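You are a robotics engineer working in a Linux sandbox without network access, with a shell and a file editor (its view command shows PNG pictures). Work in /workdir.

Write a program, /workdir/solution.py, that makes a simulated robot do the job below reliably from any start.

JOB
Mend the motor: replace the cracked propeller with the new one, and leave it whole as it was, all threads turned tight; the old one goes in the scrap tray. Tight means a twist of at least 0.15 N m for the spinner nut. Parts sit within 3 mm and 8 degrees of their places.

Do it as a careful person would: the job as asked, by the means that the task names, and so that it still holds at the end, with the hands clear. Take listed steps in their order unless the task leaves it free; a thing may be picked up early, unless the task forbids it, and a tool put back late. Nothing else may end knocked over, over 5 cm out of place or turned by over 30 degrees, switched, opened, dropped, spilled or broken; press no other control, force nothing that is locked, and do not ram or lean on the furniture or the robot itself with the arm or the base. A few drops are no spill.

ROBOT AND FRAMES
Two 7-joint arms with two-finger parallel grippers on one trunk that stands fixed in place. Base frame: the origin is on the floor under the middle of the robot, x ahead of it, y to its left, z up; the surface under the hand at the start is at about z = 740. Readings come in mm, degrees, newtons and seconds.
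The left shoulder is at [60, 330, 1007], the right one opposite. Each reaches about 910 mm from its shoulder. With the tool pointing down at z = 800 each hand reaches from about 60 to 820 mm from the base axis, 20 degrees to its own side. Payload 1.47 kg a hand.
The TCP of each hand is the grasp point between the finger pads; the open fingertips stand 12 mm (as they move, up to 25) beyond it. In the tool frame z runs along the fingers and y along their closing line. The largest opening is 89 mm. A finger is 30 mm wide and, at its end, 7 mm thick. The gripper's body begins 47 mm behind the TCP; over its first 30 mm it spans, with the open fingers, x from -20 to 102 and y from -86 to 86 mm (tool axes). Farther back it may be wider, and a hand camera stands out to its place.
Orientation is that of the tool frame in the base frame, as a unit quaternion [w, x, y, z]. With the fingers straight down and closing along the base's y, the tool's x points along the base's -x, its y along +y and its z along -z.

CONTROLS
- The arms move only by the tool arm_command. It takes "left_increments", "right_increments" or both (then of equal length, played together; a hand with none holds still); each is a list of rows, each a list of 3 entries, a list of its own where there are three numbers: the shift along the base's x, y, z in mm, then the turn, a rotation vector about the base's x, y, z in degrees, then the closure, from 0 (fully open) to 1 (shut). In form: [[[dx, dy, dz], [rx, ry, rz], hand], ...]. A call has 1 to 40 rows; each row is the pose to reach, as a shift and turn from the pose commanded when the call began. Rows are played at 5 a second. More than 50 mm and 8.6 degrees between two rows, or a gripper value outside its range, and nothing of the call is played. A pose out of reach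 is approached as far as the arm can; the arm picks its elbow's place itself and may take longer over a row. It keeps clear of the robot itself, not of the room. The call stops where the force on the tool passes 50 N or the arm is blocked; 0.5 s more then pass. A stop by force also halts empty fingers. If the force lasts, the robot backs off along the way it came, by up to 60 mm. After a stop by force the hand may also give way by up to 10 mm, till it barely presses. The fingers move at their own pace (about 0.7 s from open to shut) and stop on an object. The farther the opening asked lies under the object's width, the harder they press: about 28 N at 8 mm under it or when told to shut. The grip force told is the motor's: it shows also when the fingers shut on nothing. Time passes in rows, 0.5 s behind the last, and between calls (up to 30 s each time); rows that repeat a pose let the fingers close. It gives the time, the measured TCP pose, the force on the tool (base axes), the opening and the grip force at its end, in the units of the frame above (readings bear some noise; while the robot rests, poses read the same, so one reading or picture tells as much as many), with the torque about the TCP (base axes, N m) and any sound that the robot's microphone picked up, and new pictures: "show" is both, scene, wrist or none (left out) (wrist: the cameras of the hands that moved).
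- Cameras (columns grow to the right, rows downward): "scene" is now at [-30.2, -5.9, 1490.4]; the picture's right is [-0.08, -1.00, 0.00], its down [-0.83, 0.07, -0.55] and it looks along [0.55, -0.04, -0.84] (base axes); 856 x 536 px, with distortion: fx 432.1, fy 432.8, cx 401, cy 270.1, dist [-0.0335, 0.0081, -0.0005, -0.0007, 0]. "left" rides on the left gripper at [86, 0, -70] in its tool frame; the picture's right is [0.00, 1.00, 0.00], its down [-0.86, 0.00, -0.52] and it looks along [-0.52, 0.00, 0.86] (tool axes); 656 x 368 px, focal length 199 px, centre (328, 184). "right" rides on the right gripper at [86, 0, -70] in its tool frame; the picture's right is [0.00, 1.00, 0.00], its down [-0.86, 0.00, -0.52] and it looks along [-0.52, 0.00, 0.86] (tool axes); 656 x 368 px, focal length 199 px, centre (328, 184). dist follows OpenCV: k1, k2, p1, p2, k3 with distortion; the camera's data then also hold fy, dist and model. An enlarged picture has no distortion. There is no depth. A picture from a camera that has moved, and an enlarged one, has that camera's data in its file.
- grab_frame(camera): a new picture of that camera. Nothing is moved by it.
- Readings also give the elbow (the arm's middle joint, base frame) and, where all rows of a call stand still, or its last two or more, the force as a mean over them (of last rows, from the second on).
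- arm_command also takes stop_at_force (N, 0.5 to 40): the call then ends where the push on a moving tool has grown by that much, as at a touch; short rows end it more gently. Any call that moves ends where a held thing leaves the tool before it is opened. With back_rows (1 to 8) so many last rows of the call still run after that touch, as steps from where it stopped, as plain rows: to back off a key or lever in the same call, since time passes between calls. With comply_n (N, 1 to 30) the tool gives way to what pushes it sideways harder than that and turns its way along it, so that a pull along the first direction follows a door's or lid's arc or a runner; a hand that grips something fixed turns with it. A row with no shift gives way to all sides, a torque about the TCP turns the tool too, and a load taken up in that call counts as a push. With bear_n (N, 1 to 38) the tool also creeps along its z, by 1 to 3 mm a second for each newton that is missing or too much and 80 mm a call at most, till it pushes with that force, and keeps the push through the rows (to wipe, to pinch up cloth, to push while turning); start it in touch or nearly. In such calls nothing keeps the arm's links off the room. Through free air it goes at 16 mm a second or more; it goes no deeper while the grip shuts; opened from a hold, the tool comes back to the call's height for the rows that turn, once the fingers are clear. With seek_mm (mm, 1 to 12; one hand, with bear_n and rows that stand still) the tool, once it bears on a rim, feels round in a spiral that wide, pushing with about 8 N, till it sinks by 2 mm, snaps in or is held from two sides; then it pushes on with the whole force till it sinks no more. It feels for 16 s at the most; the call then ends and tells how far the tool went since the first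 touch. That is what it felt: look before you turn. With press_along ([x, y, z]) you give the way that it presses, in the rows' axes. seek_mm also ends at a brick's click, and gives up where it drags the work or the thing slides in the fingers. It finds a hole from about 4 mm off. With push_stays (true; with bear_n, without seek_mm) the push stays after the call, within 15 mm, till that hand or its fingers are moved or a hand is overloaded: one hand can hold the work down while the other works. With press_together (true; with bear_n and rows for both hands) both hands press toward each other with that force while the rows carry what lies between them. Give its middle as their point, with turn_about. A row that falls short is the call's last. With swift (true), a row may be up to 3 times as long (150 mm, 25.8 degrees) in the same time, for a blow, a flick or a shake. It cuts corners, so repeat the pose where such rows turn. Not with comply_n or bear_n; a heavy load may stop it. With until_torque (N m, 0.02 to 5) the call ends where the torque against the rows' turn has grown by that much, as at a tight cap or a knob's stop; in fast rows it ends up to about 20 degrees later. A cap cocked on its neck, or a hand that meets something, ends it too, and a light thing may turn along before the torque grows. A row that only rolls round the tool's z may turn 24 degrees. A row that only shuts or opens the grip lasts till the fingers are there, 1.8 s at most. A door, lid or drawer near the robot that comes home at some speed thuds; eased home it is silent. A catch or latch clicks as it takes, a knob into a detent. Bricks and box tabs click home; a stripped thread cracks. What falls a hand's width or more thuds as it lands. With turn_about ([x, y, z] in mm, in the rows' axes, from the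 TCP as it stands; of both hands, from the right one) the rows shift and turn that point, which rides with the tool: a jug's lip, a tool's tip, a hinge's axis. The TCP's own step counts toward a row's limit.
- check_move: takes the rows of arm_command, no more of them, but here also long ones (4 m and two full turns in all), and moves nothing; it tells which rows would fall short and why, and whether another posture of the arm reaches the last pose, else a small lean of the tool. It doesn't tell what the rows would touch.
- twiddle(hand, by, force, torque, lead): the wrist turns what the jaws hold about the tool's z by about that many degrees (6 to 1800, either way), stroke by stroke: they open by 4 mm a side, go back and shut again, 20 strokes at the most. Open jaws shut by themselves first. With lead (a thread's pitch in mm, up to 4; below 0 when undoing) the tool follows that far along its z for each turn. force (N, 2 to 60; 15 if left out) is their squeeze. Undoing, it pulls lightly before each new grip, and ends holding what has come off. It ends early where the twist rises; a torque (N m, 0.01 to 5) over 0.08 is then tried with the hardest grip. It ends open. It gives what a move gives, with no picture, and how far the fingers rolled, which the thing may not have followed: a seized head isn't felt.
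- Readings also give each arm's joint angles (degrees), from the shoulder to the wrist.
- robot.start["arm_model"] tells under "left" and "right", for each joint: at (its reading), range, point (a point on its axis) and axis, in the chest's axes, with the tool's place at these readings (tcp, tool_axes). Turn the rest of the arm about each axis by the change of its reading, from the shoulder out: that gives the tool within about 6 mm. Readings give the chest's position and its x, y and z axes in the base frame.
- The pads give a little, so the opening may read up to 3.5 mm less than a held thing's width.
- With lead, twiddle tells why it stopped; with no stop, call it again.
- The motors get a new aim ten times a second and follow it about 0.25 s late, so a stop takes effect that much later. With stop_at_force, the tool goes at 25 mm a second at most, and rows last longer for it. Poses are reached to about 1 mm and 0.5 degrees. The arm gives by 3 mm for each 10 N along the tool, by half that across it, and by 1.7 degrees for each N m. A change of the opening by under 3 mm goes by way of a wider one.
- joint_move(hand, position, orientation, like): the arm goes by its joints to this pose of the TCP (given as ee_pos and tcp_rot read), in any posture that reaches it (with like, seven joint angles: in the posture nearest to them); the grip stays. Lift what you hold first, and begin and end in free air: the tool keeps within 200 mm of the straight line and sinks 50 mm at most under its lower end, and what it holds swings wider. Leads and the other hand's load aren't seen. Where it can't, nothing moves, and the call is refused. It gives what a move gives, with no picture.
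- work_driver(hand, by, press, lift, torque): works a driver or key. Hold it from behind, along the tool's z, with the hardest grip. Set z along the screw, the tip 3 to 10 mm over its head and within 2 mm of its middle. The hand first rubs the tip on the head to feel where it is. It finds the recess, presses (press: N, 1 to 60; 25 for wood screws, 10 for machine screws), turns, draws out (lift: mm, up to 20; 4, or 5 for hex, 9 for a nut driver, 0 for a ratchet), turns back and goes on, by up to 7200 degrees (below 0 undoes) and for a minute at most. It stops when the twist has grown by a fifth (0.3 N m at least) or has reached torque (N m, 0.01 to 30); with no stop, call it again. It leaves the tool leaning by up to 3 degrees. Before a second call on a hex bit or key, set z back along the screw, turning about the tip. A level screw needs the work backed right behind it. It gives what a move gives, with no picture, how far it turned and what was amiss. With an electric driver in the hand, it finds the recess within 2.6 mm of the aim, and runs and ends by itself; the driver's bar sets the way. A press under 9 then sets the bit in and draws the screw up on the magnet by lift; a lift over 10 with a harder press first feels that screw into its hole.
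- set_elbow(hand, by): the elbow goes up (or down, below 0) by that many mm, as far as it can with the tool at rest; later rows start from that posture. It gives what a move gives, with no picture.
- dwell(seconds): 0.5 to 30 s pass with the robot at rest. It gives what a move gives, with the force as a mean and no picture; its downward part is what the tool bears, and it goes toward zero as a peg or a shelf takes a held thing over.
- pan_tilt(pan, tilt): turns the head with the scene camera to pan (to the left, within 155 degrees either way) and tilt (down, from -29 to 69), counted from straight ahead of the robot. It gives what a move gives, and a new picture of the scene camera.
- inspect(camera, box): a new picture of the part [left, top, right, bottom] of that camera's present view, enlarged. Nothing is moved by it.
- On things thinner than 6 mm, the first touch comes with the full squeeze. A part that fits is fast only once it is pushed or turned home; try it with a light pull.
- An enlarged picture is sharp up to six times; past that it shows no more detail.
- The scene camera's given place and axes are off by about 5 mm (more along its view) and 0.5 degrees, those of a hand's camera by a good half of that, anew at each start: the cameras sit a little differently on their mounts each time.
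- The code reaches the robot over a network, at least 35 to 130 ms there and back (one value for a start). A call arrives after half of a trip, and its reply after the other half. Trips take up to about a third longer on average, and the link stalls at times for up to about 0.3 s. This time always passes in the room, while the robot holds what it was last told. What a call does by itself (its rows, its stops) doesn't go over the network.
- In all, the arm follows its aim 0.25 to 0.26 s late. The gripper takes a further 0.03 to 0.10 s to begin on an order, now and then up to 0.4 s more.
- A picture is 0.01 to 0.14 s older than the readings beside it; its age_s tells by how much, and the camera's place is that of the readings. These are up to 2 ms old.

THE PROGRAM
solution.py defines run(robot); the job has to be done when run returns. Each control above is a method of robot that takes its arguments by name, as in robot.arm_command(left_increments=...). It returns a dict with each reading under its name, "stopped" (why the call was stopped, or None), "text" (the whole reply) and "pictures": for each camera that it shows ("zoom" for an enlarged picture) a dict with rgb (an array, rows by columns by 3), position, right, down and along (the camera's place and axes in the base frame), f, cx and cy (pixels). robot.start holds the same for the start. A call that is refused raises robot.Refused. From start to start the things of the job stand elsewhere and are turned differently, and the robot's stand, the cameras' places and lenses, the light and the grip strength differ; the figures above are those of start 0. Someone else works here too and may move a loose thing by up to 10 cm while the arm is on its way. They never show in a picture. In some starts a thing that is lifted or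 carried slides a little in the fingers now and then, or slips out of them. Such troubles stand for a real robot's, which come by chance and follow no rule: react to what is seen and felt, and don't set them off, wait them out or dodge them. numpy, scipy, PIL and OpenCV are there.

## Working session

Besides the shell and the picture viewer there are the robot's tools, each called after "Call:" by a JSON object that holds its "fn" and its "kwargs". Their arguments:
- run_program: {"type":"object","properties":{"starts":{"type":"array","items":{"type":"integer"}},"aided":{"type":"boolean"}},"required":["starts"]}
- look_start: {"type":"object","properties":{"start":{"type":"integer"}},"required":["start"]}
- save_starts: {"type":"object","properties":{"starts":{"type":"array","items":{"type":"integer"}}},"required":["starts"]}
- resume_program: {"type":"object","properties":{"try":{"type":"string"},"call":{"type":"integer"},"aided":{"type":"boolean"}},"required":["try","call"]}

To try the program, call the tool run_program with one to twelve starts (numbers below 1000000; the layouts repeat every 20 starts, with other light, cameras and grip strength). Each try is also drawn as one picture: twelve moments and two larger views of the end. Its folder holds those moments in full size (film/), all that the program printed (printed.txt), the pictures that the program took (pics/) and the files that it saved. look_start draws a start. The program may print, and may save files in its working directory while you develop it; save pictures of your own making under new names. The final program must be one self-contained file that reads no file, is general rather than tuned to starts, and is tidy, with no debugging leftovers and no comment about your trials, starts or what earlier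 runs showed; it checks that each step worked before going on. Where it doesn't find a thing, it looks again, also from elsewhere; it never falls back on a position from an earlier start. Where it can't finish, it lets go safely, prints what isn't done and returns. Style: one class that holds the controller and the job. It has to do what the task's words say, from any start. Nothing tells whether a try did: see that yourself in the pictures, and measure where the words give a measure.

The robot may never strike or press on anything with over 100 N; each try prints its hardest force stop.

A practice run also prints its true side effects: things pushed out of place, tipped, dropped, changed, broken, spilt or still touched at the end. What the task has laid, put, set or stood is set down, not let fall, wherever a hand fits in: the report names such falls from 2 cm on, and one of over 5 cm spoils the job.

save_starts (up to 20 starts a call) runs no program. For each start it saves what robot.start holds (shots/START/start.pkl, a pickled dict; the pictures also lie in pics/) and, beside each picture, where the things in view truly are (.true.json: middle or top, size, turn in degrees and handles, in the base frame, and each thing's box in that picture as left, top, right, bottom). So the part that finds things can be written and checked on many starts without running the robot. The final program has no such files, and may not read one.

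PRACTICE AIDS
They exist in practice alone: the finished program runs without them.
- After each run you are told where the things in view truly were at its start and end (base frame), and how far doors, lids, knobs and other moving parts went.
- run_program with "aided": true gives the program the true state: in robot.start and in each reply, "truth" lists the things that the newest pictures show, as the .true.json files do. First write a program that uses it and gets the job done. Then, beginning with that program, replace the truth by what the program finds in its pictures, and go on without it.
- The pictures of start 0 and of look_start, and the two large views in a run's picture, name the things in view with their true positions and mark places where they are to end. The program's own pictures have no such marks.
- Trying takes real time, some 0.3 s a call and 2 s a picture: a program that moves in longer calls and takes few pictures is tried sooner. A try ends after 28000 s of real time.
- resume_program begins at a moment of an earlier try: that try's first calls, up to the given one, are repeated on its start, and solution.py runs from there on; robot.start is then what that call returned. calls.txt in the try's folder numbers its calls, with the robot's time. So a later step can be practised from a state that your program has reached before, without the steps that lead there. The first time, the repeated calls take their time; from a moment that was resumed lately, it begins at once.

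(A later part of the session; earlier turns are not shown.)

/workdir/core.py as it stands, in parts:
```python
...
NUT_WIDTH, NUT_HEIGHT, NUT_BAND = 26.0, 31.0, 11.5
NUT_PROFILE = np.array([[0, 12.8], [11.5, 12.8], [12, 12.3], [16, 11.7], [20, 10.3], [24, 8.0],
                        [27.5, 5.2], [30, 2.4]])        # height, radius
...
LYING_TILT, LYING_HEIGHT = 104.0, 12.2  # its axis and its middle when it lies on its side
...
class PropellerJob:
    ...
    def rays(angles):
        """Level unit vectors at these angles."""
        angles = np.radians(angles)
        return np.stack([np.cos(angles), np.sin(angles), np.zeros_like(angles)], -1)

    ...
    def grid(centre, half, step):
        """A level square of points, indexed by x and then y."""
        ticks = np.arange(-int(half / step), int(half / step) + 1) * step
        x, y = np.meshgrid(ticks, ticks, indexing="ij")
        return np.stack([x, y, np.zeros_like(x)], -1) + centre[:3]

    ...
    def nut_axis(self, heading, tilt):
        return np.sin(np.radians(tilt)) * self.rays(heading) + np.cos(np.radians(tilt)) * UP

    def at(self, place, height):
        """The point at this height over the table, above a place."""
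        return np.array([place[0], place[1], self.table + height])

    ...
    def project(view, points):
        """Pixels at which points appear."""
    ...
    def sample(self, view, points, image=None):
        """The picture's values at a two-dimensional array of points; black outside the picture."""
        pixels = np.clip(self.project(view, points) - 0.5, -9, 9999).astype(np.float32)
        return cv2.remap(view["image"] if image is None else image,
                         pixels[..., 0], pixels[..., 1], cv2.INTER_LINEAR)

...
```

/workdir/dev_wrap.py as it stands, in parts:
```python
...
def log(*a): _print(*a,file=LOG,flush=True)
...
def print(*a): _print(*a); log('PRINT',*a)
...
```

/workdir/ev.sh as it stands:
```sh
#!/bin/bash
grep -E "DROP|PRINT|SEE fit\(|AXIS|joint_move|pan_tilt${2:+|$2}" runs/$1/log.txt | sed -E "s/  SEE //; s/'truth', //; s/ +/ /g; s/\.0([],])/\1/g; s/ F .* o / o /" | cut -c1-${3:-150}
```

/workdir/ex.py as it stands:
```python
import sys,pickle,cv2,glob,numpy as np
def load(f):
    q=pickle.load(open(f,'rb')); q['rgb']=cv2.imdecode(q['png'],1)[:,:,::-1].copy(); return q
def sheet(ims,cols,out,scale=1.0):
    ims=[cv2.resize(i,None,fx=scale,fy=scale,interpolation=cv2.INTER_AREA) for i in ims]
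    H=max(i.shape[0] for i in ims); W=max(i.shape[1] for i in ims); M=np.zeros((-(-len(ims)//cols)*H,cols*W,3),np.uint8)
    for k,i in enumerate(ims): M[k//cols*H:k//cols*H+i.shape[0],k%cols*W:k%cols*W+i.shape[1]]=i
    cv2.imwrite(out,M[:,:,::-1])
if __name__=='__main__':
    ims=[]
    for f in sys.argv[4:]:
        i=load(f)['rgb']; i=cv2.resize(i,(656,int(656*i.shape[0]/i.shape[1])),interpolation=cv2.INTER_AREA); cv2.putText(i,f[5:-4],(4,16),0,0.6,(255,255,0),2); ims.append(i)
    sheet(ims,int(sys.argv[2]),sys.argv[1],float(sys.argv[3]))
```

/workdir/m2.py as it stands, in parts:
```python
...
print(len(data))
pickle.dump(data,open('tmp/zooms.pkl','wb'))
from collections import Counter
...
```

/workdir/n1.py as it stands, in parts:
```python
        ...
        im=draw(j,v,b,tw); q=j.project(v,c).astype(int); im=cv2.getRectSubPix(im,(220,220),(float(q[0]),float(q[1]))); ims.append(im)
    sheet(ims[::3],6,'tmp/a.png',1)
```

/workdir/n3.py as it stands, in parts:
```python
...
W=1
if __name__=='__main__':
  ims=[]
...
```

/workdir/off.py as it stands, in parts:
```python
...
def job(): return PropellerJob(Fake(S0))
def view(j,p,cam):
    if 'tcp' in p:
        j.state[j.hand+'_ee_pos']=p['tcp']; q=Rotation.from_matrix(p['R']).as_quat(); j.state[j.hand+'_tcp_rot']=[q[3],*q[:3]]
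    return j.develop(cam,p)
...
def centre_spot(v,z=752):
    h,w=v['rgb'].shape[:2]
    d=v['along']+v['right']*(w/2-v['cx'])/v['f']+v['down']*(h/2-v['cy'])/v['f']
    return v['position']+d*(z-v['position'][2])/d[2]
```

```bash
cd /workdir && cat > m3.py <<'EOF'
from off import *
data=pickle.load(open('tmp/zooms.pkl','rb'))
j=job()
def edges(along,toward):
    side = np.cross(along, toward); side /= np.linalg.norm(side); front = np.cross(side, along)
    half = np.radians(np.arange(-85, 86, 10))
    E = [(z, a, 1, 0, 0,0) for z in (2.5, 5.75, 9) for a in np.radians(np.arange(-70, 71, 10))]
    E += [(z, a, 0, 0, 1,1) for z in (0, NUT_BAND) for a in half]
    if along @ toward < 0: E += [(0, a + np.pi, 0, 0, 1,1) for a in half]
    for z in np.arange(1, 30, 1.5):
        slope = np.diff(np.interp([z - 1, z + 1], *NUT_PROFILE.T))[0] / 2 * (z > NUT_BAND + 1)
        c = slope * (along @ toward) / (front @ toward)
        if abs(c) < 1: E += [(z, w * np.arccos(c), 1, slope, 0,2) for w in (1, -1)]
    z, angle, axial, radial, circular,kind = np.array(E).T[..., None]
    outward = np.cos(angle) * front + np.sin(angle) * side
    return ((z - NUT_HEIGHT / 2) * along + np.interp(z, *NUT_PROFILE.T) * outward, axial * along + radial * outward + circular * np.cross(along, outward),kind[:,0])
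def fit(view,spot):
    self=j
    scale = view["f"] / ((self.at(spot, 12) - view["position"]) @ view["along"])
    light = np.log(view["image"].mean(-1) + 0.05)
    fine = ndimage.gaussian_filter(light, 0.25 * scale) - ndimage.gaussian_filter(light, 0.6 * scale)
    dy, dx = np.gradient(fine * scale)
    grain = np.dstack([dy * dy - dx * dx, -2 * dx * dy]) / (dx * dx + dy * dy + 0.02 ** 2)[..., None]
    def best_pose(near, reach, step, headings, tilt):
        field = cv2.GaussianBlur(np.float32(grain), (0, 0), (0.15 + 0.55 * step) * scale)
        middle = self.at(near, LYING_HEIGHT if tilt else NUT_HEIGHT / 2)
        places = self.grid(middle, reach, step).reshape(-1, 3)
        toward = (view["position"] - middle) / np.linalg.norm(view["position"] - middle)
        trials = []
        for heading in headings:
            points, directions,kind = edges(self.nut_axis(heading, tilt), toward)
            run = self.project(view, middle + points + directions) - self.project(view, middle + points)
            expected = self.rays(2 * np.degrees(np.arctan2(run[:, 1], run[:, 0])))[:, :2]
            each = (self.sample(view, places[:, None] + points, field) * expected).sum(-1)
            scores=each.mean(-1); k=scores.argmax()
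            trials.append((scores.max(), np.append(places[k], [heading, tilt]),[each[k][kind==i].mean() for i in range(3)]))
        return max(trials, key=lambda trial: trial[0])
    _, upright,_ = best_pose(spot, 20, 1, [0], 0)
    _, fallen,_ = best_pose(spot, 20, 1, range(0, 360, 12), LYING_TILT)
    standing = best_pose(upright, 1.5, 0.25, [0], 0)
    lying = best_pose(fallen, 1.5, 0.25, fallen[3] + np.arange(-9, 10, 3), LYING_TILT)
    return standing,lying,scale
if __name__=='__main__':
    out=[]
    for d in data:
        v=dict(d['view'],image=d['view']['image'].astype(np.float32))
        s,l,scale=fit(v,d['spot'])
        out.append((s,l,scale))
    pickle.dump(out,open('tmp/fits.pkl','wb'))
EOF
time python3 m3.py
cat > m4.py <<'EOF'
from m3 import *
fits=pickle.load(open('tmp/fits.pkl','rb'))
def body(v,pose):
    along=j.nut_axis(*pose[3:]); toward=v['position']-pose[:3]; toward/=np.linalg.norm(toward)
    P,_,kind=edges(along,toward)
    px=j.sample(v,(pose[:3]+P[None]*np.array([0.3,0.55,0.8])[:,None,None]))
    return px.reshape(-1,3)
R=[]
for d,(s,l,scale) in zip(data,fits):
    v=dict(d['view'],image=d['view']['image'].astype(np.float32))
    b=l if l[0]>s[0]+0.05 else s
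    t=d['truth']; err=np.linalg.norm(b[1][:2]-t['centre'][:2]) if t and t['centre'][2]<770 else 999
    near=t and t['centre'][2]<770 and np.linalg.norm(d['spot'][:2]-t['centre'][:2])<25
    px=body(v,b[1]); high,low=px.max(1),px.min(1)
    plain=((high>0.33)&(high-low<0.2*high)).mean()
    R.append((bool(near),err,b[0],*b[2],plain,np.median(np.log(px[:,0]/np.maximum(px[:,2],1e-3)+1e-3)),np.median(px[:,1]),np.percentile(px[:,1],5),np.percentile(px[:,1],95),b[1][4],scale,d['f'][5:-4]))
for near in(True,False):
    print('near',near)
    for r in sorted([r for r in R if r[0]==near],key=lambda r:r[2]*(1 if near else -1))[:(45 if near else 50)]:
        print('%5.1f s%.2f parts %.2f %.2f %.2f plain %.2f rb %.3f g %.2f %.2f %.2f t%d sc%.1f %s'%r[1:])
EOF
python3 m4.py
```

```text
near True
  0.5 s0.27 parts 0.16 0.46 0.18 plain 1.00 rb -0.009 g 0.86 0.76 1.28 t0 sc4.3 019_start147/d036_refit_nut
  0.6 s0.32 parts 0.20 0.42 0.37 plain 1.00 rb -0.019 g 0.85 0.66 1.28 t0 sc5.0 018_start133/d023_drop2
  0.5 s0.33 parts 0.13 0.52 0.42 plain 1.00 rb -0.004 g 0.84 0.75 1.18 t0 sc4.5 019_start154/d013_remove_nut
  1.3 s0.33 parts 0.29 0.44 0.27 plain 1.00 rb -0.009 g 0.88 0.71 1.12 t0 sc4.8 019_start147/d037_refit_nut
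  0.6 s0.34 parts 0.19 0.51 0.34 plain 1.00 rb 0.003 g 0.85 0.75 1.55 t0 sc4.2 019_start104/d020_remove_nut
  0.4 s0.34 parts 0.21 0.41 0.45 plain 1.00 rb 0.027 g 0.76 0.67 0.90 t0 sc5.0 018_start133/d011_drop0
  1.6 s0.35 parts 0.17 0.49 0.45 plain 1.00 rb -0.010 g 0.85 0.79 1.16 t0 sc4.3 019_start147/d018_remove_nut
  0.7 s0.35 parts 0.20 0.46 0.45 plain 1.00 rb 0.029 g 0.76 0.66 0.89 t0 sc5.0 018_start133/d016_drop1
  0.8 s0.35 parts 0.28 0.43 0.37 plain 1.00 rb -0.010 g 0.80 0.68 1.06 t0 sc4.9 018_start121/d013_drop0
  0.7 s0.35 parts 0.24 0.40 0.45 plain 1.00 rb 0.006 g 0.79 0.63 0.91 t0 sc5.0 018_start133/d021_drop2
  0.7 s0.36 parts 0.19 0.50 0.44 plain 1.00 rb 0.026 g 0.76 0.65 0.89 t0 sc5.0 018_start133/d026_drop3
  0.9 s0.36 parts 0.27 0.47 0.35 plain 1.00 rb -0.002 g 0.87 0.72 1.21 t0 sc5.2 015_start105/d016_refit_nut
  0.5 s0.36 parts 0.30 0.40 0.41 plain 1.00 rb -0.014 g 0.74 0.61 1.15 t0 sc4.9 018_start133/d022_drop2
  0.7 s0.36 parts 0.29 0.42 0.40 plain 1.00 rb -0.002 g 0.80 0.64 1.30 t0 sc4.5 019_start154/d011_remove_nut
  1.4 s0.38 parts 0.27 0.48 0.42 plain 1.00 rb -0.002 g 0.86 0.73 1.23 t0 sc5.2 015_start110/d016_refit_nut
  0.6 s0.38 parts 0.27 0.43 0.48 plain 1.00 rb -0.023 g 0.94 0.74 1.55 t0 sc5.0 018_start133/d013_drop0
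  0.2 s0.38 parts 0.29 0.44 0.44 plain 1.00 rb -0.023 g 0.94 0.75 1.55 t0 sc5.0 018_start133/d018_drop1
  1.7 s0.38 parts 0.28 0.43 0.46 plain 1.00 rb -0.009 g 0.89 0.75 1.38 t0 sc5.0 018_start133/d027_drop3
  0.9 s0.38 parts 0.26 0.43 0.49 plain 1.00 rb -0.018 g 0.79 0.68 0.85 t0 sc5.0 018_start121/d011_drop0
  0.8 s0.38 parts 0.20 0.55 0.46 plain 1.00 rb 0.038 g 0.81 0.72 0.92 t0 sc4.3 019_start104/d049_refit_nut
  0.1 s0.38 parts 0.28 0.45 0.44 plain 1.00 rb -0.024 g 0.93 0.74 1.45 t0 sc5.0 018_start133/d028_drop3
  5.2 s0.38 parts 0.33 0.45 0.39 plain 0.94 rb 0.019 g 0.94 0.30 1.44 t0 sc5.0 019_start147/d010_remove_nut
  2.4 s0.39 parts 0.42 0.36 0.39 plain 1.00 rb 0.044 g 0.80 0.69 0.91 t104 sc5.0 018_start127/d013_drop0
  0.6 s0.40 parts 0.27 0.47 0.49 plain 1.00 rb -0.002 g 0.91 0.77 1.33 t0 sc5.1 019_start154/d014_remove_nut
  0.8 s0.40 parts 0.26 0.47 0.51 plain 1.00 rb 0.011 g 0.93 0.76 1.66 t0 sc5.2 015_start100/d019_refit_nut
  0.5 s0.40 parts 0.26 0.47 0.53 plain 1.00 rb -0.012 g 0.85 0.72 1.29 t0 sc5.0 018_start133/d017_drop1
 14.1 s0.40 parts 0.49 0.30 0.41 plain 1.00 rb -0.005 g 0.75 0.66 0.95 t104 sc4.2 019_start104/d010_remove_nut
  0.3 s0.41 parts 0.26 0.50 0.51 plain 1.00 rb 0.010 g 0.83 0.71 0.91 t0 sc5.2 015_start103/d019_refit_nut
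  0.9 s0.41 parts 0.23 0.59 0.47 plain 1.00 rb -0.015 g 0.81 0.67 0.94 t0 sc4.9 018_start121/d012_drop0
  1.5 s0.41 parts 0.26 0.47 0.57 plain 1.00 rb -0.012 g 0.89 0.77 1.46 t0 sc5.3 015_start109/d019_refit_nut
  1.2 s0.41 parts 0.33 0.42 0.54 plain 1.00 rb -0.008 g 0.73 0.56 1.27 t0 sc5.1 018_start138/d011_drop0
  0.2 s0.42 parts 0.28 0.52 0.49 plain 1.00 rb 0.007 g 0.88 0.72 1.44 t0 sc4.9 019_start104/d021_remove_nut
  1.0 s0.42 parts 0.27 0.50 0.53 plain 1.00 rb 0.056 g 0.77 0.59 0.85 t0 sc5.0 018_start138/d013_drop0
  0.5 s0.42 parts 0.29 0.52 0.49 plain 1.00 rb -0.004 g 0.86 0.73 1.29 t0 sc5.2 015_start101/d019_refit_nut
  1.0 s0.42 parts 0.29 0.53 0.48 plain 1.00 rb 0.007 g 0.83 0.75 1.15 t0 sc5.1 018_start138/d012_drop0
  0.4 s0.42 parts 0.28 0.52 0.53 plain 1.00 rb -0.011 g 0.88 0.75 1.35 t0 sc5.0 018_start133/d012_drop0
  0.5 s0.43 parts 0.28 0.50 0.54 plain 1.00 rb -0.025 g 0.92 0.75 1.54 t0 sc5.1 015_start107/d019_refit_nut
  0.5 s0.43 parts 0.24 0.56 0.53 plain 1.00 rb 0.038 g 0.84 0.71 0.96 t0 sc4.8 019_start104/d050_refit_nut
  1.7 s0.43 parts 0.16 0.59 0.67 plain 1.00 rb -0.006 g 0.86 0.81 1.37 t0 sc4.5 019_start147/d020_remove_nut
  1.7 s0.43 parts 0.22 0.53 0.63 plain 1.00 rb -0.004 g 0.91 0.82 1.31 t0 sc5.0 019_start147/d021_remove_nut
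  0.8 s0.44 parts 0.27 0.55 0.56 plain 1.00 rb 0.001 g 0.87 0.73 0.95 t0 sc5.1 015_start102/d017_refit_nut
  0.2 s0.44 parts 0.41 0.52 0.38 plain 0.99 rb 0.052 g 0.83 0.60 0.94 t104 sc5.0 018_start120/d012_drop0
  0.6 s0.45 parts 0.27 0.56 0.58 plain 1.00 rb 0.021 g 0.85 0.72 0.97 t0 sc5.2 015_start108/d017_refit_nut
  0.4 s0.46 parts 0.31 0.55 0.56 plain 1.00 rb 0.030 g 0.86 0.72 0.97 t0 sc5.2 015_start106/d019_refit_nut
  1.3 s0.46 parts 0.72 0.20 0.53 plain 1.00 rb 0.011 g 1.03 0.71 1.51 t104 sc5.0 018_start127/d017_drop1
near False
794.1 s0.46 parts 0.55 0.18 0.69 plain 1.00 rb 0.075 g 1.37 0.41 1.39 t0 sc4.4 019_start156/d084_remove_nut
 93.9 s0.46 parts 0.50 0.43 0.39 plain 0.66 rb 0.012 g 1.09 0.29 1.34 t0 sc2.3 019_start104/d030_fit_new_propeller
799.1 s0.45 parts 0.55 0.18 0.64 plain 1.00 rb 0.074 g 1.35 0.40 1.40 t0 sc4.7 019_start156/d085_remove_nut
770.3 s0.45 parts 0.54 0.17 0.67 plain 1.00 rb 0.077 g 1.37 0.42 1.41 t0 sc4.4 019_start156/d069_remove_nut
792.2 s0.45 parts 0.54 0.19 0.63 plain 0.99 rb 0.077 g 1.39 0.42 1.41 t0 sc4.5 019_start156/d081_remove_nut
779.0 s0.44 parts 0.53 0.18 0.63 plain 1.00 rb 0.077 g 1.37 0.42 1.41 t0 sc4.6 019_start156/d072_remove_nut
780.0 s0.44 parts 0.51 0.18 0.67 plain 1.00 rb 0.075 g 1.35 0.41 1.40 t0 sc4.7 019_start156/d079_remove_nut
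759.8 s0.44 parts 0.53 0.18 0.65 plain 1.00 rb 0.076 g 1.35 0.41 1.40 t0 sc4.5 019_start156/d059_remove_nut
792.3 s0.44 parts 0.52 0.18 0.65 plain 1.00 rb 0.076 g 1.38 0.41 1.40 t0 sc4.8 019_start156/d078_remove_nut
777.9 s0.44 parts 0.51 0.19 0.65 plain 1.00 rb 0.074 g 1.37 0.41 1.41 t0 sc4.6 019_start156/d075_remove_nut
786.1 s0.43 parts 0.50 0.17 0.68 plain 1.00 rb 0.076 g 1.36 0.41 1.40 t0 sc4.7 019_start156/d082_remove_nut
759.4 s0.43 parts 0.51 0.19 0.64 plain 1.00 rb 0.046 g 1.34 0.42 1.38 t0 sc4.7 019_start156/d056_remove_nut
808.8 s0.43 parts 0.46 0.20 0.65 plain 1.00 rb 0.079 g 1.39 0.41 1.40 t0 sc4.8 019_start156/d062_remove_nut
768.8 s0.43 parts 0.50 0.17 0.65 plain 1.00 rb 0.075 g 1.36 0.41 1.41 t0 sc4.6 019_start156/d070_remove_nut
750.2 s0.43 parts 0.50 0.19 0.59 plain 1.00 rb 0.080 g 1.40 0.42 1.45 t0 sc5.4 019_start156/d046_remove_nut
783.5 s0.43 parts 0.51 0.17 0.62 plain 1.00 rb 0.075 g 1.38 0.42 1.41 t0 sc4.6 019_start156/d076_remove_nut
770.9 s0.43 parts 0.50 0.18 0.65 plain 1.00 rb 0.075 g 1.36 0.41 1.41 t0 sc4.6 019_start156/d073_remove_nut
750.7 s0.42 parts 0.50 0.17 0.63 plain 1.00 rb 0.077 g 1.37 0.42 1.42 t0 sc4.7 019_start156/d057_remove_nut
755.2 s0.41 parts 0.50 0.16 0.60 plain 1.00 rb 0.073 g 1.37 0.42 1.41 t0 sc4.6 019_start156/d060_remove_nut
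581.4 s0.40 parts 0.45 0.17 0.65 plain 1.00 rb 0.079 g 1.37 0.45 1.43 t0 sc4.4 019_start156/d026_remove_nut
798.1 s0.40 parts 0.43 0.23 0.58 plain 1.00 rb 0.079 g 1.39 0.42 1.40 t0 sc4.2 019_start156/d064_remove_nut
781.3 s0.40 parts 0.43 0.22 0.58 plain 1.00 rb 0.079 g 1.39 0.41 1.40 t0 sc4.4 019_start156/d048_remove_nut
794.0 s0.40 parts 0.42 0.21 0.61 plain 1.00 rb 0.077 g 1.40 0.42 1.41 t0 sc4.6 019_start156/d065_remove_nut
296.1 s0.40 parts 0.29 0.36 0.54 plain 1.00 rb -0.034 g 0.55 0.53 0.58 t0 sc6.1 019_start154/d018_remove_nut
251.1 s0.39 parts 0.32 0.40 0.50 plain 1.00 rb -0.031 g 0.47 0.40 0.59 t0 sc5.0 019_start154/d069_remove_nut
785.8 s0.39 parts 0.42 0.21 0.59 plain 1.00 rb 0.077 g 1.39 0.42 1.40 t0 sc4.4 019_start156/d051_remove_nut
607.7 s0.39 parts 0.44 0.30 0.41 plain 0.56 rb -0.015 g 0.45 0.30 0.49 t0 sc4.3 019_start156/d029_remove_nut
249.7 s0.39 parts 0.33 0.38 0.48 plain 1.00 rb -0.034 g 0.48 0.39 0.57 t0 sc5.1 019_start154/d066_remove_nut
117.3 s0.38 parts 0.42 0.21 0.57 plain 0.42 rb 0.034 g 0.31 0.04 0.38 t104 sc2.7 019_start104/d034_fit_new_propeller
486.3 s0.38 parts 0.30 0.36 0.56 plain 1.00 rb 0.022 g 0.94 0.59 1.05 t104 sc5.5 019_start139/d012_remove_nut
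295.4 s0.38 parts 0.38 0.27 0.50 plain 1.00 rb -0.034 g 0.55 0.52 0.60 t0 sc5.6 019_start154/d052_remove_nut
564.0 s0.38 parts 0.37 0.14 0.61 plain 1.00 rb -0.020 g 0.99 0.91 1.04 t104 sc5.5 019_start156/d018_remove_nut
782.4 s0.38 parts 0.42 0.20 0.55 plain 1.00 rb 0.079 g 1.40 0.42 1.41 t0 sc4.6 019_start156/d052_remove_nut
781.3 s0.38 parts 0.41 0.19 0.57 plain 1.00 rb 0.078 g 1.39 0.41 1.40 t0 sc4.6 019_start156/d049_remove_nut
188.8 s0.38 parts 0.13 0.54 0.56 plain 1.00 rb -0.040 g 0.71 0.45 1.42 t0 sc5.0 019_start156/d012_remove_nut
546.3 s0.37 parts 0.59 -0.02 0.47 plain 0.53 rb 0.175 g 0.50 0.27 0.96 t104 sc5.0 019_start139/d027_remove_nut
249.9 s0.37 parts 0.32 0.34 0.46 plain 1.00 rb -0.034 g 0.48 0.41 0.60 t0 sc5.0 019_start154/d063_remove_nut
626.3 s0.37 parts 0.39 0.17 0.60 plain 1.00 rb 0.079 g 1.33 0.44 1.38 t0 sc4.6 019_start156/d040_remove_nut
574.1 s0.37 parts 0.54 0.10 0.45 plain 0.99 rb 0.061 g 0.72 0.44 1.43 t0 sc4.2 019_start156/d022_remove_nut
399.9 s0.37 parts 0.41 0.21 0.46 plain 0.83 rb 0.105 g 0.39 0.17 0.42 t0 sc6.2 019_start156/d016_remove_nut
102.3 s0.37 parts 0.18 0.53 0.50 plain 0.74 rb 0.006 g 1.06 0.20 1.23 t0 sc2.2 019_start104/d031_fit_new_propeller
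249.7 s0.37 parts 0.30 0.38 0.45 plain 1.00 rb -0.034 g 0.49 0.43 0.60 t0 sc5.0 019_start154/d060_remove_nut
 55.9 s0.37 parts 0.23 0.35 0.57 plain 0.95 rb -0.038 g 0.51 0.31 0.87 t0 sc5.4 019_start141/d024_remove_nut
546.2 s0.36 parts 0.58 0.02 0.43 plain 0.56 rb 0.148 g 0.50 0.30 0.95 t104 sc5.1 019_start139/d039_remove_nut
750.7 s0.36 parts 0.43 0.17 0.53 plain 1.00 rb 0.077 g 1.35 0.41 1.40 t0 sc4.3 019_start156/d054_remove_nut
546.5 s0.36 parts 0.60 -0.03 0.44 plain 0.51 rb 0.178 g 0.50 0.25 0.96 t104 sc5.1 019_start139/d072_remove_nut
684.1 s0.36 parts 0.37 0.37 0.32 plain 1.00 rb 0.083 g 1.32 1.25 1.34 t0 sc4.7 019_start156/d044_remove_nut
549.2 s0.35 parts 0.58 -0.11 0.51 plain 0.61 rb 0.014 g 0.52 0.28 0.97 t104 sc4.8 019_start139/d076_remove_nut
100.6 s0.35 parts 0.41 0.15 0.56 plain 0.77 rb 0.060 g 1.04 0.28 1.29 t104 sc4.8 019_start141/d022_remove_nut
245.7 s0.35 parts 0.29 0.35 0.44 plain 1.00 rb -0.037 g 0.46 0.43 0.52 t0 sc5.0 019_start154/d057_remove_nut
real	5m3.674s
user	4m16.203s
sys	1m7.300s
```

```bash
cd /workdir && cat > m5.py <<'EOF'
from m3 import *
fits=pickle.load(open('tmp/fits.pkl','rb'))
def body(v,pose):
    along=j.nut_axis(*pose[3:]); toward=v['position']-pose[:3]; toward/=np.linalg.norm(toward)
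    P,_,kind=edges(along,toward)
    px=j.sample(v,(pose[:3]+P[None]*np.array([0.3,0.55,0.8])[:,None,None]))
    return px.reshape(-1,3),P
R=[];ims=[]
for d,(s,l,scale) in zip(data,fits):
    v=dict(d['view'],image=d['view']['image'].astype(np.float32))
    b=l if l[0]>s[0]+0.05 else s
    t=d['truth']; err=np.linalg.norm(b[1][:2]-t['centre'][:2]) if t and t['centre'][2]<770 else 999
    near=t and t['centre'][2]<770 and np.linalg.norm(d['spot'][:2]-t['centre'][:2])<25
    px,P=body(v,b[1]); high,low=px.max(1),px.min(1)
    plain=((px[:,1]>0.55)&(high-low<0.2*high)).mean(); med=np.median(px[:,1])
    ok=plain>0.85 and 0.65<med<1.15 and b[0]>0.22
    if (ok and (not near or err>3)) or (near and not ok):
        print('%d %5.1f s%.2f parts %.2f %.2f %.2f plain %.2f g %.2f %.2f %.2f t%d sc%.1f %s'%(near,err,b[0],*b[2],plain,med,np.percentile(px[:,1],5),np.percentile(px[:,1],95),b[1][4],scale,d['f'][5:-4]),t and (t['centre'],t['tilt']))
        im=np.uint8(np.clip(v['image']*170,0,255)); c=j.project(v,b[1][:3])
        for p in j.project(v,b[1][:3]+P): cv2.circle(im,(int(p[0]),int(p[1])),1,(0,255,0),-1)
        im=cv2.resize(cv2.getRectSubPix(im,(int(70*scale),)*2,tuple(map(float,c))),(280,280)); cv2.putText(im,d['f'][14:22]+' %.2f'%b[0],(4,16),0,0.6,(255,255,0),2); ims.append(im)
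sheet(ims,5,'tmp/a.png')
EOF
python3 m5.py
```

```text
1   3.1 s0.56 parts 0.67 0.46 0.59 plain 0.97 g 0.92 0.65 1.11 t104 sc4.4 017_start112/d005_lying ([211.0, 2.0, 752.0], 106)
1   3.0 s0.58 parts 0.65 0.51 0.59 plain 0.94 g 0.91 0.52 1.04 t104 sc4.8 017_start112/d007_lying ([211.0, 2.0, 752.0], 106)
1   1.9 s0.55 parts 0.57 0.54 0.56 plain 0.83 g 0.90 0.34 1.00 t104 sc4.8 017_start112/d013_lying ([211.0, 2.0, 752.0], 106)
1   3.0 s0.48 parts 0.60 0.37 0.48 plain 1.00 g 0.84 0.73 0.91 t104 sc5.1 018_start127/d012_drop0 ([304.0, -6.0, 751.0], 112)
1  14.1 s0.40 parts 0.49 0.30 0.41 plain 0.98 g 0.75 0.66 0.95 t104 sc4.2 019_start104/d010_remove_nut ([445.0, -42.0, 752.0], 101)
0 486.3 s0.38 parts 0.30 0.36 0.56 plain 1.00 g 0.94 0.59 1.05 t104 sc5.5 019_start139/d012_remove_nut ([155.0, 47.0, 58.0], 99)
0 121.0 s0.33 parts 0.16 0.31 0.56 plain 0.99 g 0.66 0.61 1.46 t104 sc5.3 019_start141/d010_remove_nut ([387.0, -96.0, 752.0], 106)
0  43.7 s0.29 parts 0.18 0.51 0.11 plain 1.00 g 0.65 0.60 1.09 t104 sc5.5 019_start141/d012_remove_nut ([387.0, -96.0, 752.0], 106)
1   0.6 s0.51 parts 0.66 0.22 0.61 plain 1.00 g 1.16 0.88 1.72 t104 sc5.1 019_start141/d018_remove_nut ([425.0, -134.0, 752.0], 101)
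1   5.2 s0.38 parts 0.33 0.45 0.39 plain 0.88 g 0.94 0.30 1.44 t0 sc5.0 019_start147/d010_remove_nut ([366.0, -77.0, 752.0], 101)
0  87.6 s0.24 parts 0.15 0.08 0.48 plain 1.00 g 1.03 0.94 1.05 t104 sc5.4 019_start154/d010_remove_nut ([545.0, 35.0, 755.0], 0)
0 195.9 s0.23 parts 0.22 0.21 0.29 plain 1.00 g 0.97 0.89 0.99 t0 sc6.8 019_start154/d038_remove_nut ([555.0, 139.0, 752.0], 106)
0 188.8 s0.38 parts 0.13 0.54 0.56 plain 0.87 g 0.71 0.45 1.42 t0 sc5.0 019_start156/d012_remove_nut ([457.0, -160.0, 755.0], 0)
0 564.0 s0.38 parts 0.37 0.14 0.61 plain 1.00 g 0.99 0.91 1.04 t104 sc5.5 019_start156/d018_remove_nut ([457.0, -160.0, 755.0], 0)
```

View /workdir/tmp/a.png

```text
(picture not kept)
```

```bash
cd /workdir && ./ev.sh 019_start104 "" 150 | head -34; echo; ./ev.sh 019_start147 "" 150 | head -24
```

```text
#2 joint_move l 3.7 [ 330.1 580.4 1110.4] y129.9 [-0.3 0. ] o 88.9 0.1 j7 -92.3 
#3 joint_move r 6.8 [ 330. -580.1 1109.5] y-129.8 [-0.1 0. ] o 88.7 0.1 j7 -92.4 
AXIS right [514.55 -69.53 748.28] 90.00081943577716 740.0804664992395 [-0.86 -2.44 1.32 0.07 -0.19 -0.15] [ 0.73 -0.67 -0.51] [-2.09 1.4 0. ]
DROP nut [438.2 -69.1 856. ] axis [515. -70.]
PRINT Setback: the nut slipped out of the fingers
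fit(('right',) other 0.25 at [426. -41.]) nut [444.2 -40.85 752. 21. 104. ] 0.51 ([445, -42, 752], -108, 101) ERR [-0.8 1.2 0. ] -51.0
fit(('right',) other 0.29 at [432. -37.]) nut [444.45 -40.35 752. 21. 104. ] 0.49 ([445, -42, 752], -108, 101) ERR [-0.6 1.7 0. ] -51.0
DROP nut [436.9 -42.3 789.2] axis [515. -70.]
PRINT Setback: the nut slipped out of the fingers
fit(('right',) other 0.27 at [437. -32.]) nut [446.9 -33.05 752. 45. 104. ] 0.53 ([448, -34, 752], -79, 101) ERR [-1.1 1. 0. ] -56.0
DROP nut [440.3 -39.5 792.8] axis [515. -70.]
PRINT Setback: the nut slipped out of the fingers
fit(('right',) other 0.28 at [436. -32.]) nut [445.55 -32.25 752. 45. 104. ] 0.53 ([447, -33, 752], -80, 101) ERR [-1.4 0.8 0. ] -55.0
fit(('right',) other 0.46 at [408. -18.]) nut [414.3 -9.75 752. 93. 104. ] 0.58 ([415, -10, 752], -36, 101) ERR [-0.7 0.2 0. ] -51.0
fit(('right',) other 0.20 at [415. 0.]) nut [415.15 -5.5 755.3 0. 0. ] 0.34 ([415, -5, 755], 74, 0) ERR [ 0.1 -0.5 0.3] -74.0
fit(() other 0.24 at [415. -6.]) nut [414.65 -5. 755.3 0. 0. ] 0.41 ([415, -5, 755], 74, 0) ERR [-0.4 0. 0.3] -74.0
DROP cracked propeller [514.7 -69.4 827.8] axis [515. -70.]
PRINT Setback: the arm stopped short: dropped
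#203 joint_move r 569.0 [ 330.7 -578.9 1109.8] y-130.1 [-0.1 0. ] o 34.1 0.1 j7 -92.8 
AXIS left [514.36 -69.52 748.04] 89.96685278840832 739.8 [-0.73 -0.9 -2.58 -0.3 -0.11 -0.12] [-0.62 -0.77 0.2 ] [-2.09 1.4 0. ]
DROP new propeller [474.6 180.4 826.5] axis [514. -70.]
PRINT Setback: the new propeller slipped out of the fingers
fit(('left',) other 0.24 at [423. -76.]) nut [416.45 -69.4 755.3 0. 0. ] 0.38 ([417, -70, 755], 74, 0) ERR [-0.6 0.6 0.3] -74.0
fit(() other 0.31 at [416. -69.]) nut [416.45 -69.9 755.3 0. 0. ] 0.43 ([417, -70, 755], 74, 0) ERR [-0.6 0.1 0.3] -74.0
#317 joint_move l 915.9 [ 331.4 580.1 1109.8] y129.9 [-0.2 0.1] o 33.8 0.0 j7 -92.0 
PRINT The motor is mended.

#2 joint_move l 4.0 [ 330.4 579.6 1110. ] y129.9 [-0.2 0.1] o 88.6 0.2 j7 -92.2 
#4 joint_move r 8.0 [ 330.1 -580.4 1110.6] y-129.8 [0. 0.1] o 88.7 0.1 j7 -92.4 
AXIS right [415.57 -19.61 747.74] 90.03878303190545 739.540486769805 [-0.71 -1.26 -0.35 0.02 0.29 0.08] [-0.54 0.53 -0.49] [-8.22 -7.72 0. ]
DROP nut [316.2 -20. 828.1] axis [416. -20.]
PRINT Setback: the nut slipped out of the fingers
fit(('right',) other 0.38 at [366. -72.]) nut [368.7 -81.5 755.2 0. 0. ] 0.38 ([366, -77, 752], 59, 101) ERR [ 2.7 -4.5 3.2] -59.0
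fit(('right',) other 0.14 at [367. -82.]) nut [365.7 -78. 751.9 111. 104. ] 0.47 ([366, -77, 752], 59, 101) ERR [-0.3 -1. -0.1] 52.0
DROP nut [364.5 -88. 832.3] axis [416. -20.]
PRINT Setback: the nut slipped out of the fingers
fit(('right',) other 0.39 at [ 326. -110.]) nut [ 325. -111.5 755.2 0. 0. ] 0.51 ([323, -111, 752], -114, 101) ERR [ 2. -0.5 3.2] -66.0
fit(('right',) other 0.07 at [ 327. -114.]) nut [ 323.75 -110.5 751.9 162. 104. ] 0.53 ([323, -111, 752], -114, 101) ERR [ 0.8 0.5 -0.1] -84.0
DROP nut [315.6 29.3 814.6] axis [416. -20.]
PRINT Setback: the nut slipped out of the fingers
fit(('right',) other 0.22 at [364. 47.]) nut [367.6 41.8 755.2 0. 0. ] 0.35 ([366, 42, 755], 71, 0) ERR [ 1.6 -0.2 0.2] -71.0
fit(('right',) other 0.30 at [366. 48.]) nut [367.85 41.8 755.2 0. 0. ] 0.43 ([366, 42, 755], 71, 0) ERR [ 1.9 -0.2 0.2] -71.0
fit(() other 0.41 at [368. 42.]) nut [367.85 41.8 755.2 0. 0. ] 0.44 ([366, 42, 755], 71, 0) ERR [ 1.9 -0.2 0.2] -71.0
DROP new propeller [417.3 -18.9 855.9] axis [416. -20.]
PRINT Setback: the new propeller slipped out of the fingers
fit(('right',) other 0.18 at [318. -12.]) nut [316.25 -18.25 755.2 0. 0. ] 0.27 ([316, -18, 755], -5, 0) ERR [ 0.2 -0.2 0.2] 5.0
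fit(() other 0.24 at [316. -18.]) nut [315.25 -17.25 755.2 0. 0. ] 0.34 ([316, -18, 755], -5, 0) ERR [-0.8 0.8 0.2] 5.0
#258 joint_move r 749.4 [ 330.6 -579.3 1110.1] y-130.1 [0. 0.1] o 33.9 0.1 j7 -92.0 
PRINT The motor is mended.
```

```bash
cd /workdir && grep -n "DROP" runs/019_start141/log.txt; awk 'NR>=1' runs/019_start141/log.txt | tail -32 | sed -E "s/ +/ /g" | cut -c1-260
```

```text
57:DROP nut [363.8 -70.2 828. ] axis [465. -70.]
105:DROP nut [380.1 -91.4 824.2] axis [465. -70.]
197:DROP nut [ 428.6 -142.7  777.4] axis [465. -70.]
 pic 33 right (368, 656) 976.2
 SEE fit(('right',) other 0.27 at [ 425. -134.]) nut [ 424.85 -133.9 752. 111. 104. ] 0.54 ('truth', [425.0, -134.0, 752.0], -17.0, 101) ERR [-0.1 0.1 0. ] -52.0
#162 mv r 442.9 [ 423.8 -134.4 963.9] y-284.8 [-0.1 -0.1] F [-0.1, -0.2, -0.3] Tz -0.03 o 44.1 0.0 j7 141.5 
#163 mv r 444.4 [ 427.8 -143.7 964.5] y-248.8 [0. 0.] F [0.7, 0.0, -0.4] Tz 0.01 o 37.8 0.0 j7 106.0 
#164 mv r 446.2 [ 427.2 -142.9 885.5] y-249.0 [0. 0.] F [0.0, 0.2, 0.4] Tz -0.01 o 37.8 0.0 j7 101.4 
#165 mv r 447.2 [ 427.4 -142. 884.4] y-249.0 [0. 0.] F [-0.5, -0.1, 0.5] Tz 0.05 o 37.8 0.1 j7 101.2 
#166 mv {'stop_at_force': 5} r 453.6 [ 428.1 -143.7 771.3] y-249.0 [0. 0.] F [0.2, -0.2, 0.1] Tz 0.02 o 37.8 0.0 j7 80.2 
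#167 mv r 454.7 [ 428.2 -143.6 768.4] y-249.0 [0. 0.] F [0.3, -0.2, -1.0] Tz 0.03 o 37.8 0.0 j7 79.5 
#168 mv r 455.7 [ 428.3 -143.2 768.9] y-249.0 [0.1 0.1] F [-0.7, -0.9, -0.7] Tz -0.01 o 37.8 0.0 j7 79.8 
#169 mv r 457.6 [ 428.9 -142.6 769.6] y-249.0 [0.1 0.1] F [0.9, -0.3, 0.2] Tz 0.01 o 25.2 27.4 j7 79.9 
#170 mv r 460.7 [ 428.6 -142.7 777.4] y-249.0 [0.1 0.1] F [0.4, -0.5, 0.6] Tz 0.0 o 25.2 27.6 j7 81.3 
DROP nut [ 428.6 -142.7 777.4] axis [465. -70.]
PRINT Setback: the arm stopped short: dropped
#171 mv r 463.3 [ 430.1 -143.2 855.9] y-249.0 [-0.1 0.1] F [-0.2, 0.8, -1.2] Tz 0.04 o 25.2 28.2 j7 97.0 
#172 mv r 465.5 [365.7 -70.4 855.5] y-269.8 [ 0.2 -0. ] F [-0.2, 0.1, -0.6] Tz 0.01 o 25.2 27.7 j7 134.0 
#173 mv r 467.2 [363.7 -69.9 788.3] y-269.8 [ 0.2 -0. ] F [0.6, 0.0, 0.2] Tz 0.05 o 25.2 27.9 j7 122.3 
#174 mv {'stop_at_force': 3} r 469.5 [365.3 -69.6 777.3] y-269.8 [ 0.2 -0. ] F [-0.7, -1.0, -0.4] Tz 0.0 o 25.2 28.1 j7 119.7 ["stopped in row 9 (right hand): the force on the tool changed by as much as was asked; the commanded pose now lies on the row's line,
#175 mv r 472.1 [364.9 -69.5 855.1] y-269.8 [ 0.2 -0. ] F [-0.4, -0.7, -0.7] Tz -0.03 o 25.2 27.7 j7 133.8 
#176 mv r 473.9 [334.8 -9.1 854.7] y-270.4 [-0.1 -0.2] F [0.1, 0.9, -0.3] Tz -0.02 o 25.2 28.0 j7 138.9 
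#177 mv r 475.6 [334.9 -10.7 787. ] y-270.3 [-0.2 -0.3] F [-0.2, -0.1, -0.2] Tz -0.02 o 25.2 27.7 j7 129.0 
#178 mv {'stop_at_force': 3} r 478.1 [335.1 -10.4 777.3] y-270.3 [-0.2 -0.3] F [1.0, -1.1, 0.1] Tz -0.01 o 25.2 28.0 j7 127.2 ["stopped in row 10 (right hand): the force on the tool changed by as much as was asked; the commanded pose now lies on the row's line
#179 mv r 480.8 [334.9 -11. 856.4] y-270.4 [-0.1 -0.4] F [-0.4, -0.2, 0.0] Tz -0.01 o 0.7 2.9 j7 139.2 
PRINT While letting go: the nut slipped out of the fingers
#180 mv r 481.7 [336.9 -9.9 879.8] y-270.5 [-0.2 -0.6] F [0.8, -0.8, 0.7] Tz 0.01 o 0.0 22.5 j7 141.9 ['stopped in row 3 (right hand): the held thing left the tool; the commanded pose is now the measured one']
PRINT Setback: the arm stopped short: stopped in row 3 (right hand): the held thing left the tool; the commanded pose is now the measured one
#181 mv r 483.5 [334.3 -10.8 877.1] y-270.4 [ 0. -0.3] F [-0.8, -0.9, 0.2] Tz 0.03 o 40.1 0.1 j7 141.9 
#182 mv r 484.3 [334.5 -11.4 883.2] y-270.4 [ 0. -0.3] F [-0.4, -0.7, -0.3] Tz 0.03 o 40.1 0.0 j7 142.6 
STEP park
#183 mv r 486.2 [ 333.7 -12.6 1111.2] y-270.4 [-0.2 -0.6] F [-0.7, 0.0, 0.3] Tz 0.0 o 40.1 0.0 j7 147.8 
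#184 joint_move r 491.7 [ 329.6 -580.3 1109.7] y-129.9 [-0. -0.1] F [0.5, 0.2, -0.4] Tz 0.01 o 40.1 0.0 j7 -92.4 
PRINT Not done: taking the nut off; scrapping the cracked propeller; fitting the new propeller; screwing the nut on tight
END [('new propeller', [476.0, 55.0, 746.0], 24.0, 0), ('spinner nut', [308.0, -67.0, 752.0], -158.0, 106), ('cracked propeller', [465.0, -70.0, 800.0], -74.0, 0), ('scrap tray', [435.0, -245.0, 752.0], -90.0, 0)]
```

```bash
cd /workdir && cat > m6.py <<'EOF'
from m3 import *
fits=pickle.load(open('tmp/fits.pkl','rb'))
def band(v,pose):
    along=j.nut_axis(*pose[3:]); toward=v['position']-pose[:3]; toward/=np.linalg.norm(toward)
    side = np.cross(along, toward); side /= np.linalg.norm(side); front = np.cross(side, along)
    a=np.radians(np.arange(-54,55,1.))
    P=(np.arange(2.5,9.1,0.5)[:,None,None]-15.5)*along+12.8*(np.cos(a)[:,None]*front+np.sin(a)[:,None]*side)
    return np.log(j.sample(v,pose[:3]+P).mean(-1)+0.05)
R=[];S={True:[],False:[]}
for d,(s,l,scale) in zip(data,fits):
    v=dict(d['view'],image=d['view']['image'].astype(np.float32))
    b=l if l[0]>s[0]+0.05 else s
    t=d['truth']; err=np.linalg.norm(b[1][:2]-t['centre'][:2]) if t and t['centre'][2]<770 else 999
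    p=band(v,b[1]); m=p.mean(0); h=ndimage.gaussian_filter1d(m,1.2)-ndimage.gaussian_filter1d(m,5)
    n=np.arange(10,60); a=np.radians(np.arange(-54,55,1.)); w=np.hanning(len(a))
    sp=np.abs((h*w)@np.exp(1j*np.outer(a,n)))/w.sum()
    S[bool(err<6)].append((sp,h,d['f'][5:-4],b[0],b[1][4]))
import itertools
for k in S:
    A=np.array([x[0] for x in S[k]]); print(k,len(A)); print((np.median(A/A.max(1,keepdims=True),0)*100).astype(int))
for k in S:
    rows=[]
    for sp,h,f,sc,t in S[k]:
        lag=15
        rows.append((np.percentile(np.abs(h),60),(np.diff(np.sign(h-0))!=0).sum(),sp[12:17].max(),sc,t,f))
    rows.sort(key=lambda r:r[0]*(1 if k else -1))
    print(k)
    for r in rows[:14]: print('%.4f %d %.4f s%.2f t%d %s'%r)
EOF
python3 m6.py
```

```text
True 88
[11 11 10 10 11 11 12 12 13 16 19 21 26 33 47 63 76 82 79 68 78 91 93 81 67 52 36 27 24 20 14 11  8  6  4  4  4  4  4  3  4  4  6  7  8  8  8  7  8 11]
False 146
[69 72 79 86 89 84 80 78 78 81 83 80 75 68 65 67 60 55 49 51 49 47 48 42 38 35 32 32 34 34 33 29 27 25 23 21 20 19 18 15 13 14 13 13 12 12 12 11 10  9]
True
0.0043 10 0.0014 s0.51 t0 019_start147/d014_remove_nut
0.0086 18 0.0029 s0.38 t0 018_start133/d027_drop3
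0.0093 15 0.0022 s0.32 t0 018_start133/d023_drop2
0.0094 18 0.0030 s0.35 t0 018_start133/d021_drop2
0.0109 19 0.0026 s0.34 t0 018_start133/d011_drop0
0.0109 18 0.0028 s0.42 t0 018_start133/d012_drop0
0.0110 18 0.0024 s0.36 t0 018_start133/d022_drop2
0.0113 18 0.0023 s0.35 t0 018_start133/d016_drop1
0.0114 19 0.0026 s0.40 t0 018_start133/d017_drop1
0.0116 18 0.0032 s0.36 t0 019_start154/d011_remove_nut
0.0117 18 0.0021 s0.36 t0 018_start133/d026_drop3
0.0120 17 0.0040 s0.38 t0 015_start110/d016_refit_nut
0.0121 18 0.0047 s0.38 t0 018_start121/d011_drop0
0.0122 18 0.0030 s0.43 t0 019_start147/d021_remove_nut
False
0.1141 9 0.0360 s0.33 t104 019_start139/d023_remove_nut
0.0949 7 0.0148 s0.34 t104 019_start139/d041_remove_nut
0.0947 7 0.0127 s0.33 t104 019_start139/d074_remove_nut
0.0913 7 0.0161 s0.34 t104 019_start139/d061_remove_nut
0.0870 7 0.0184 s0.32 t104 019_start139/d029_remove_nut
0.0792 9 0.0153 s0.31 t104 019_start139/d057_remove_nut
0.0786 9 0.0469 s0.31 t104 019_start139/d049_remove_nut
0.0757 11 0.0643 s0.36 t104 019_start139/d072_remove_nut
0.0749 9 0.0185 s0.33 t104 019_start139/d070_remove_nut
0.0745 9 0.0128 s0.31 t104 019_start139/d037_remove_nut
0.0740 7 0.0493 s0.31 t104 019_start139/d033_remove_nut
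0.0726 11 0.0146 s0.33 t104 019_start139/d025_remove_nut
0.0700 11 0.0618 s0.37 t104 019_start139/d027_remove_nut
0.0687 7 0.0449 s0.33 t104 019_start139/d047_remove_nut
```

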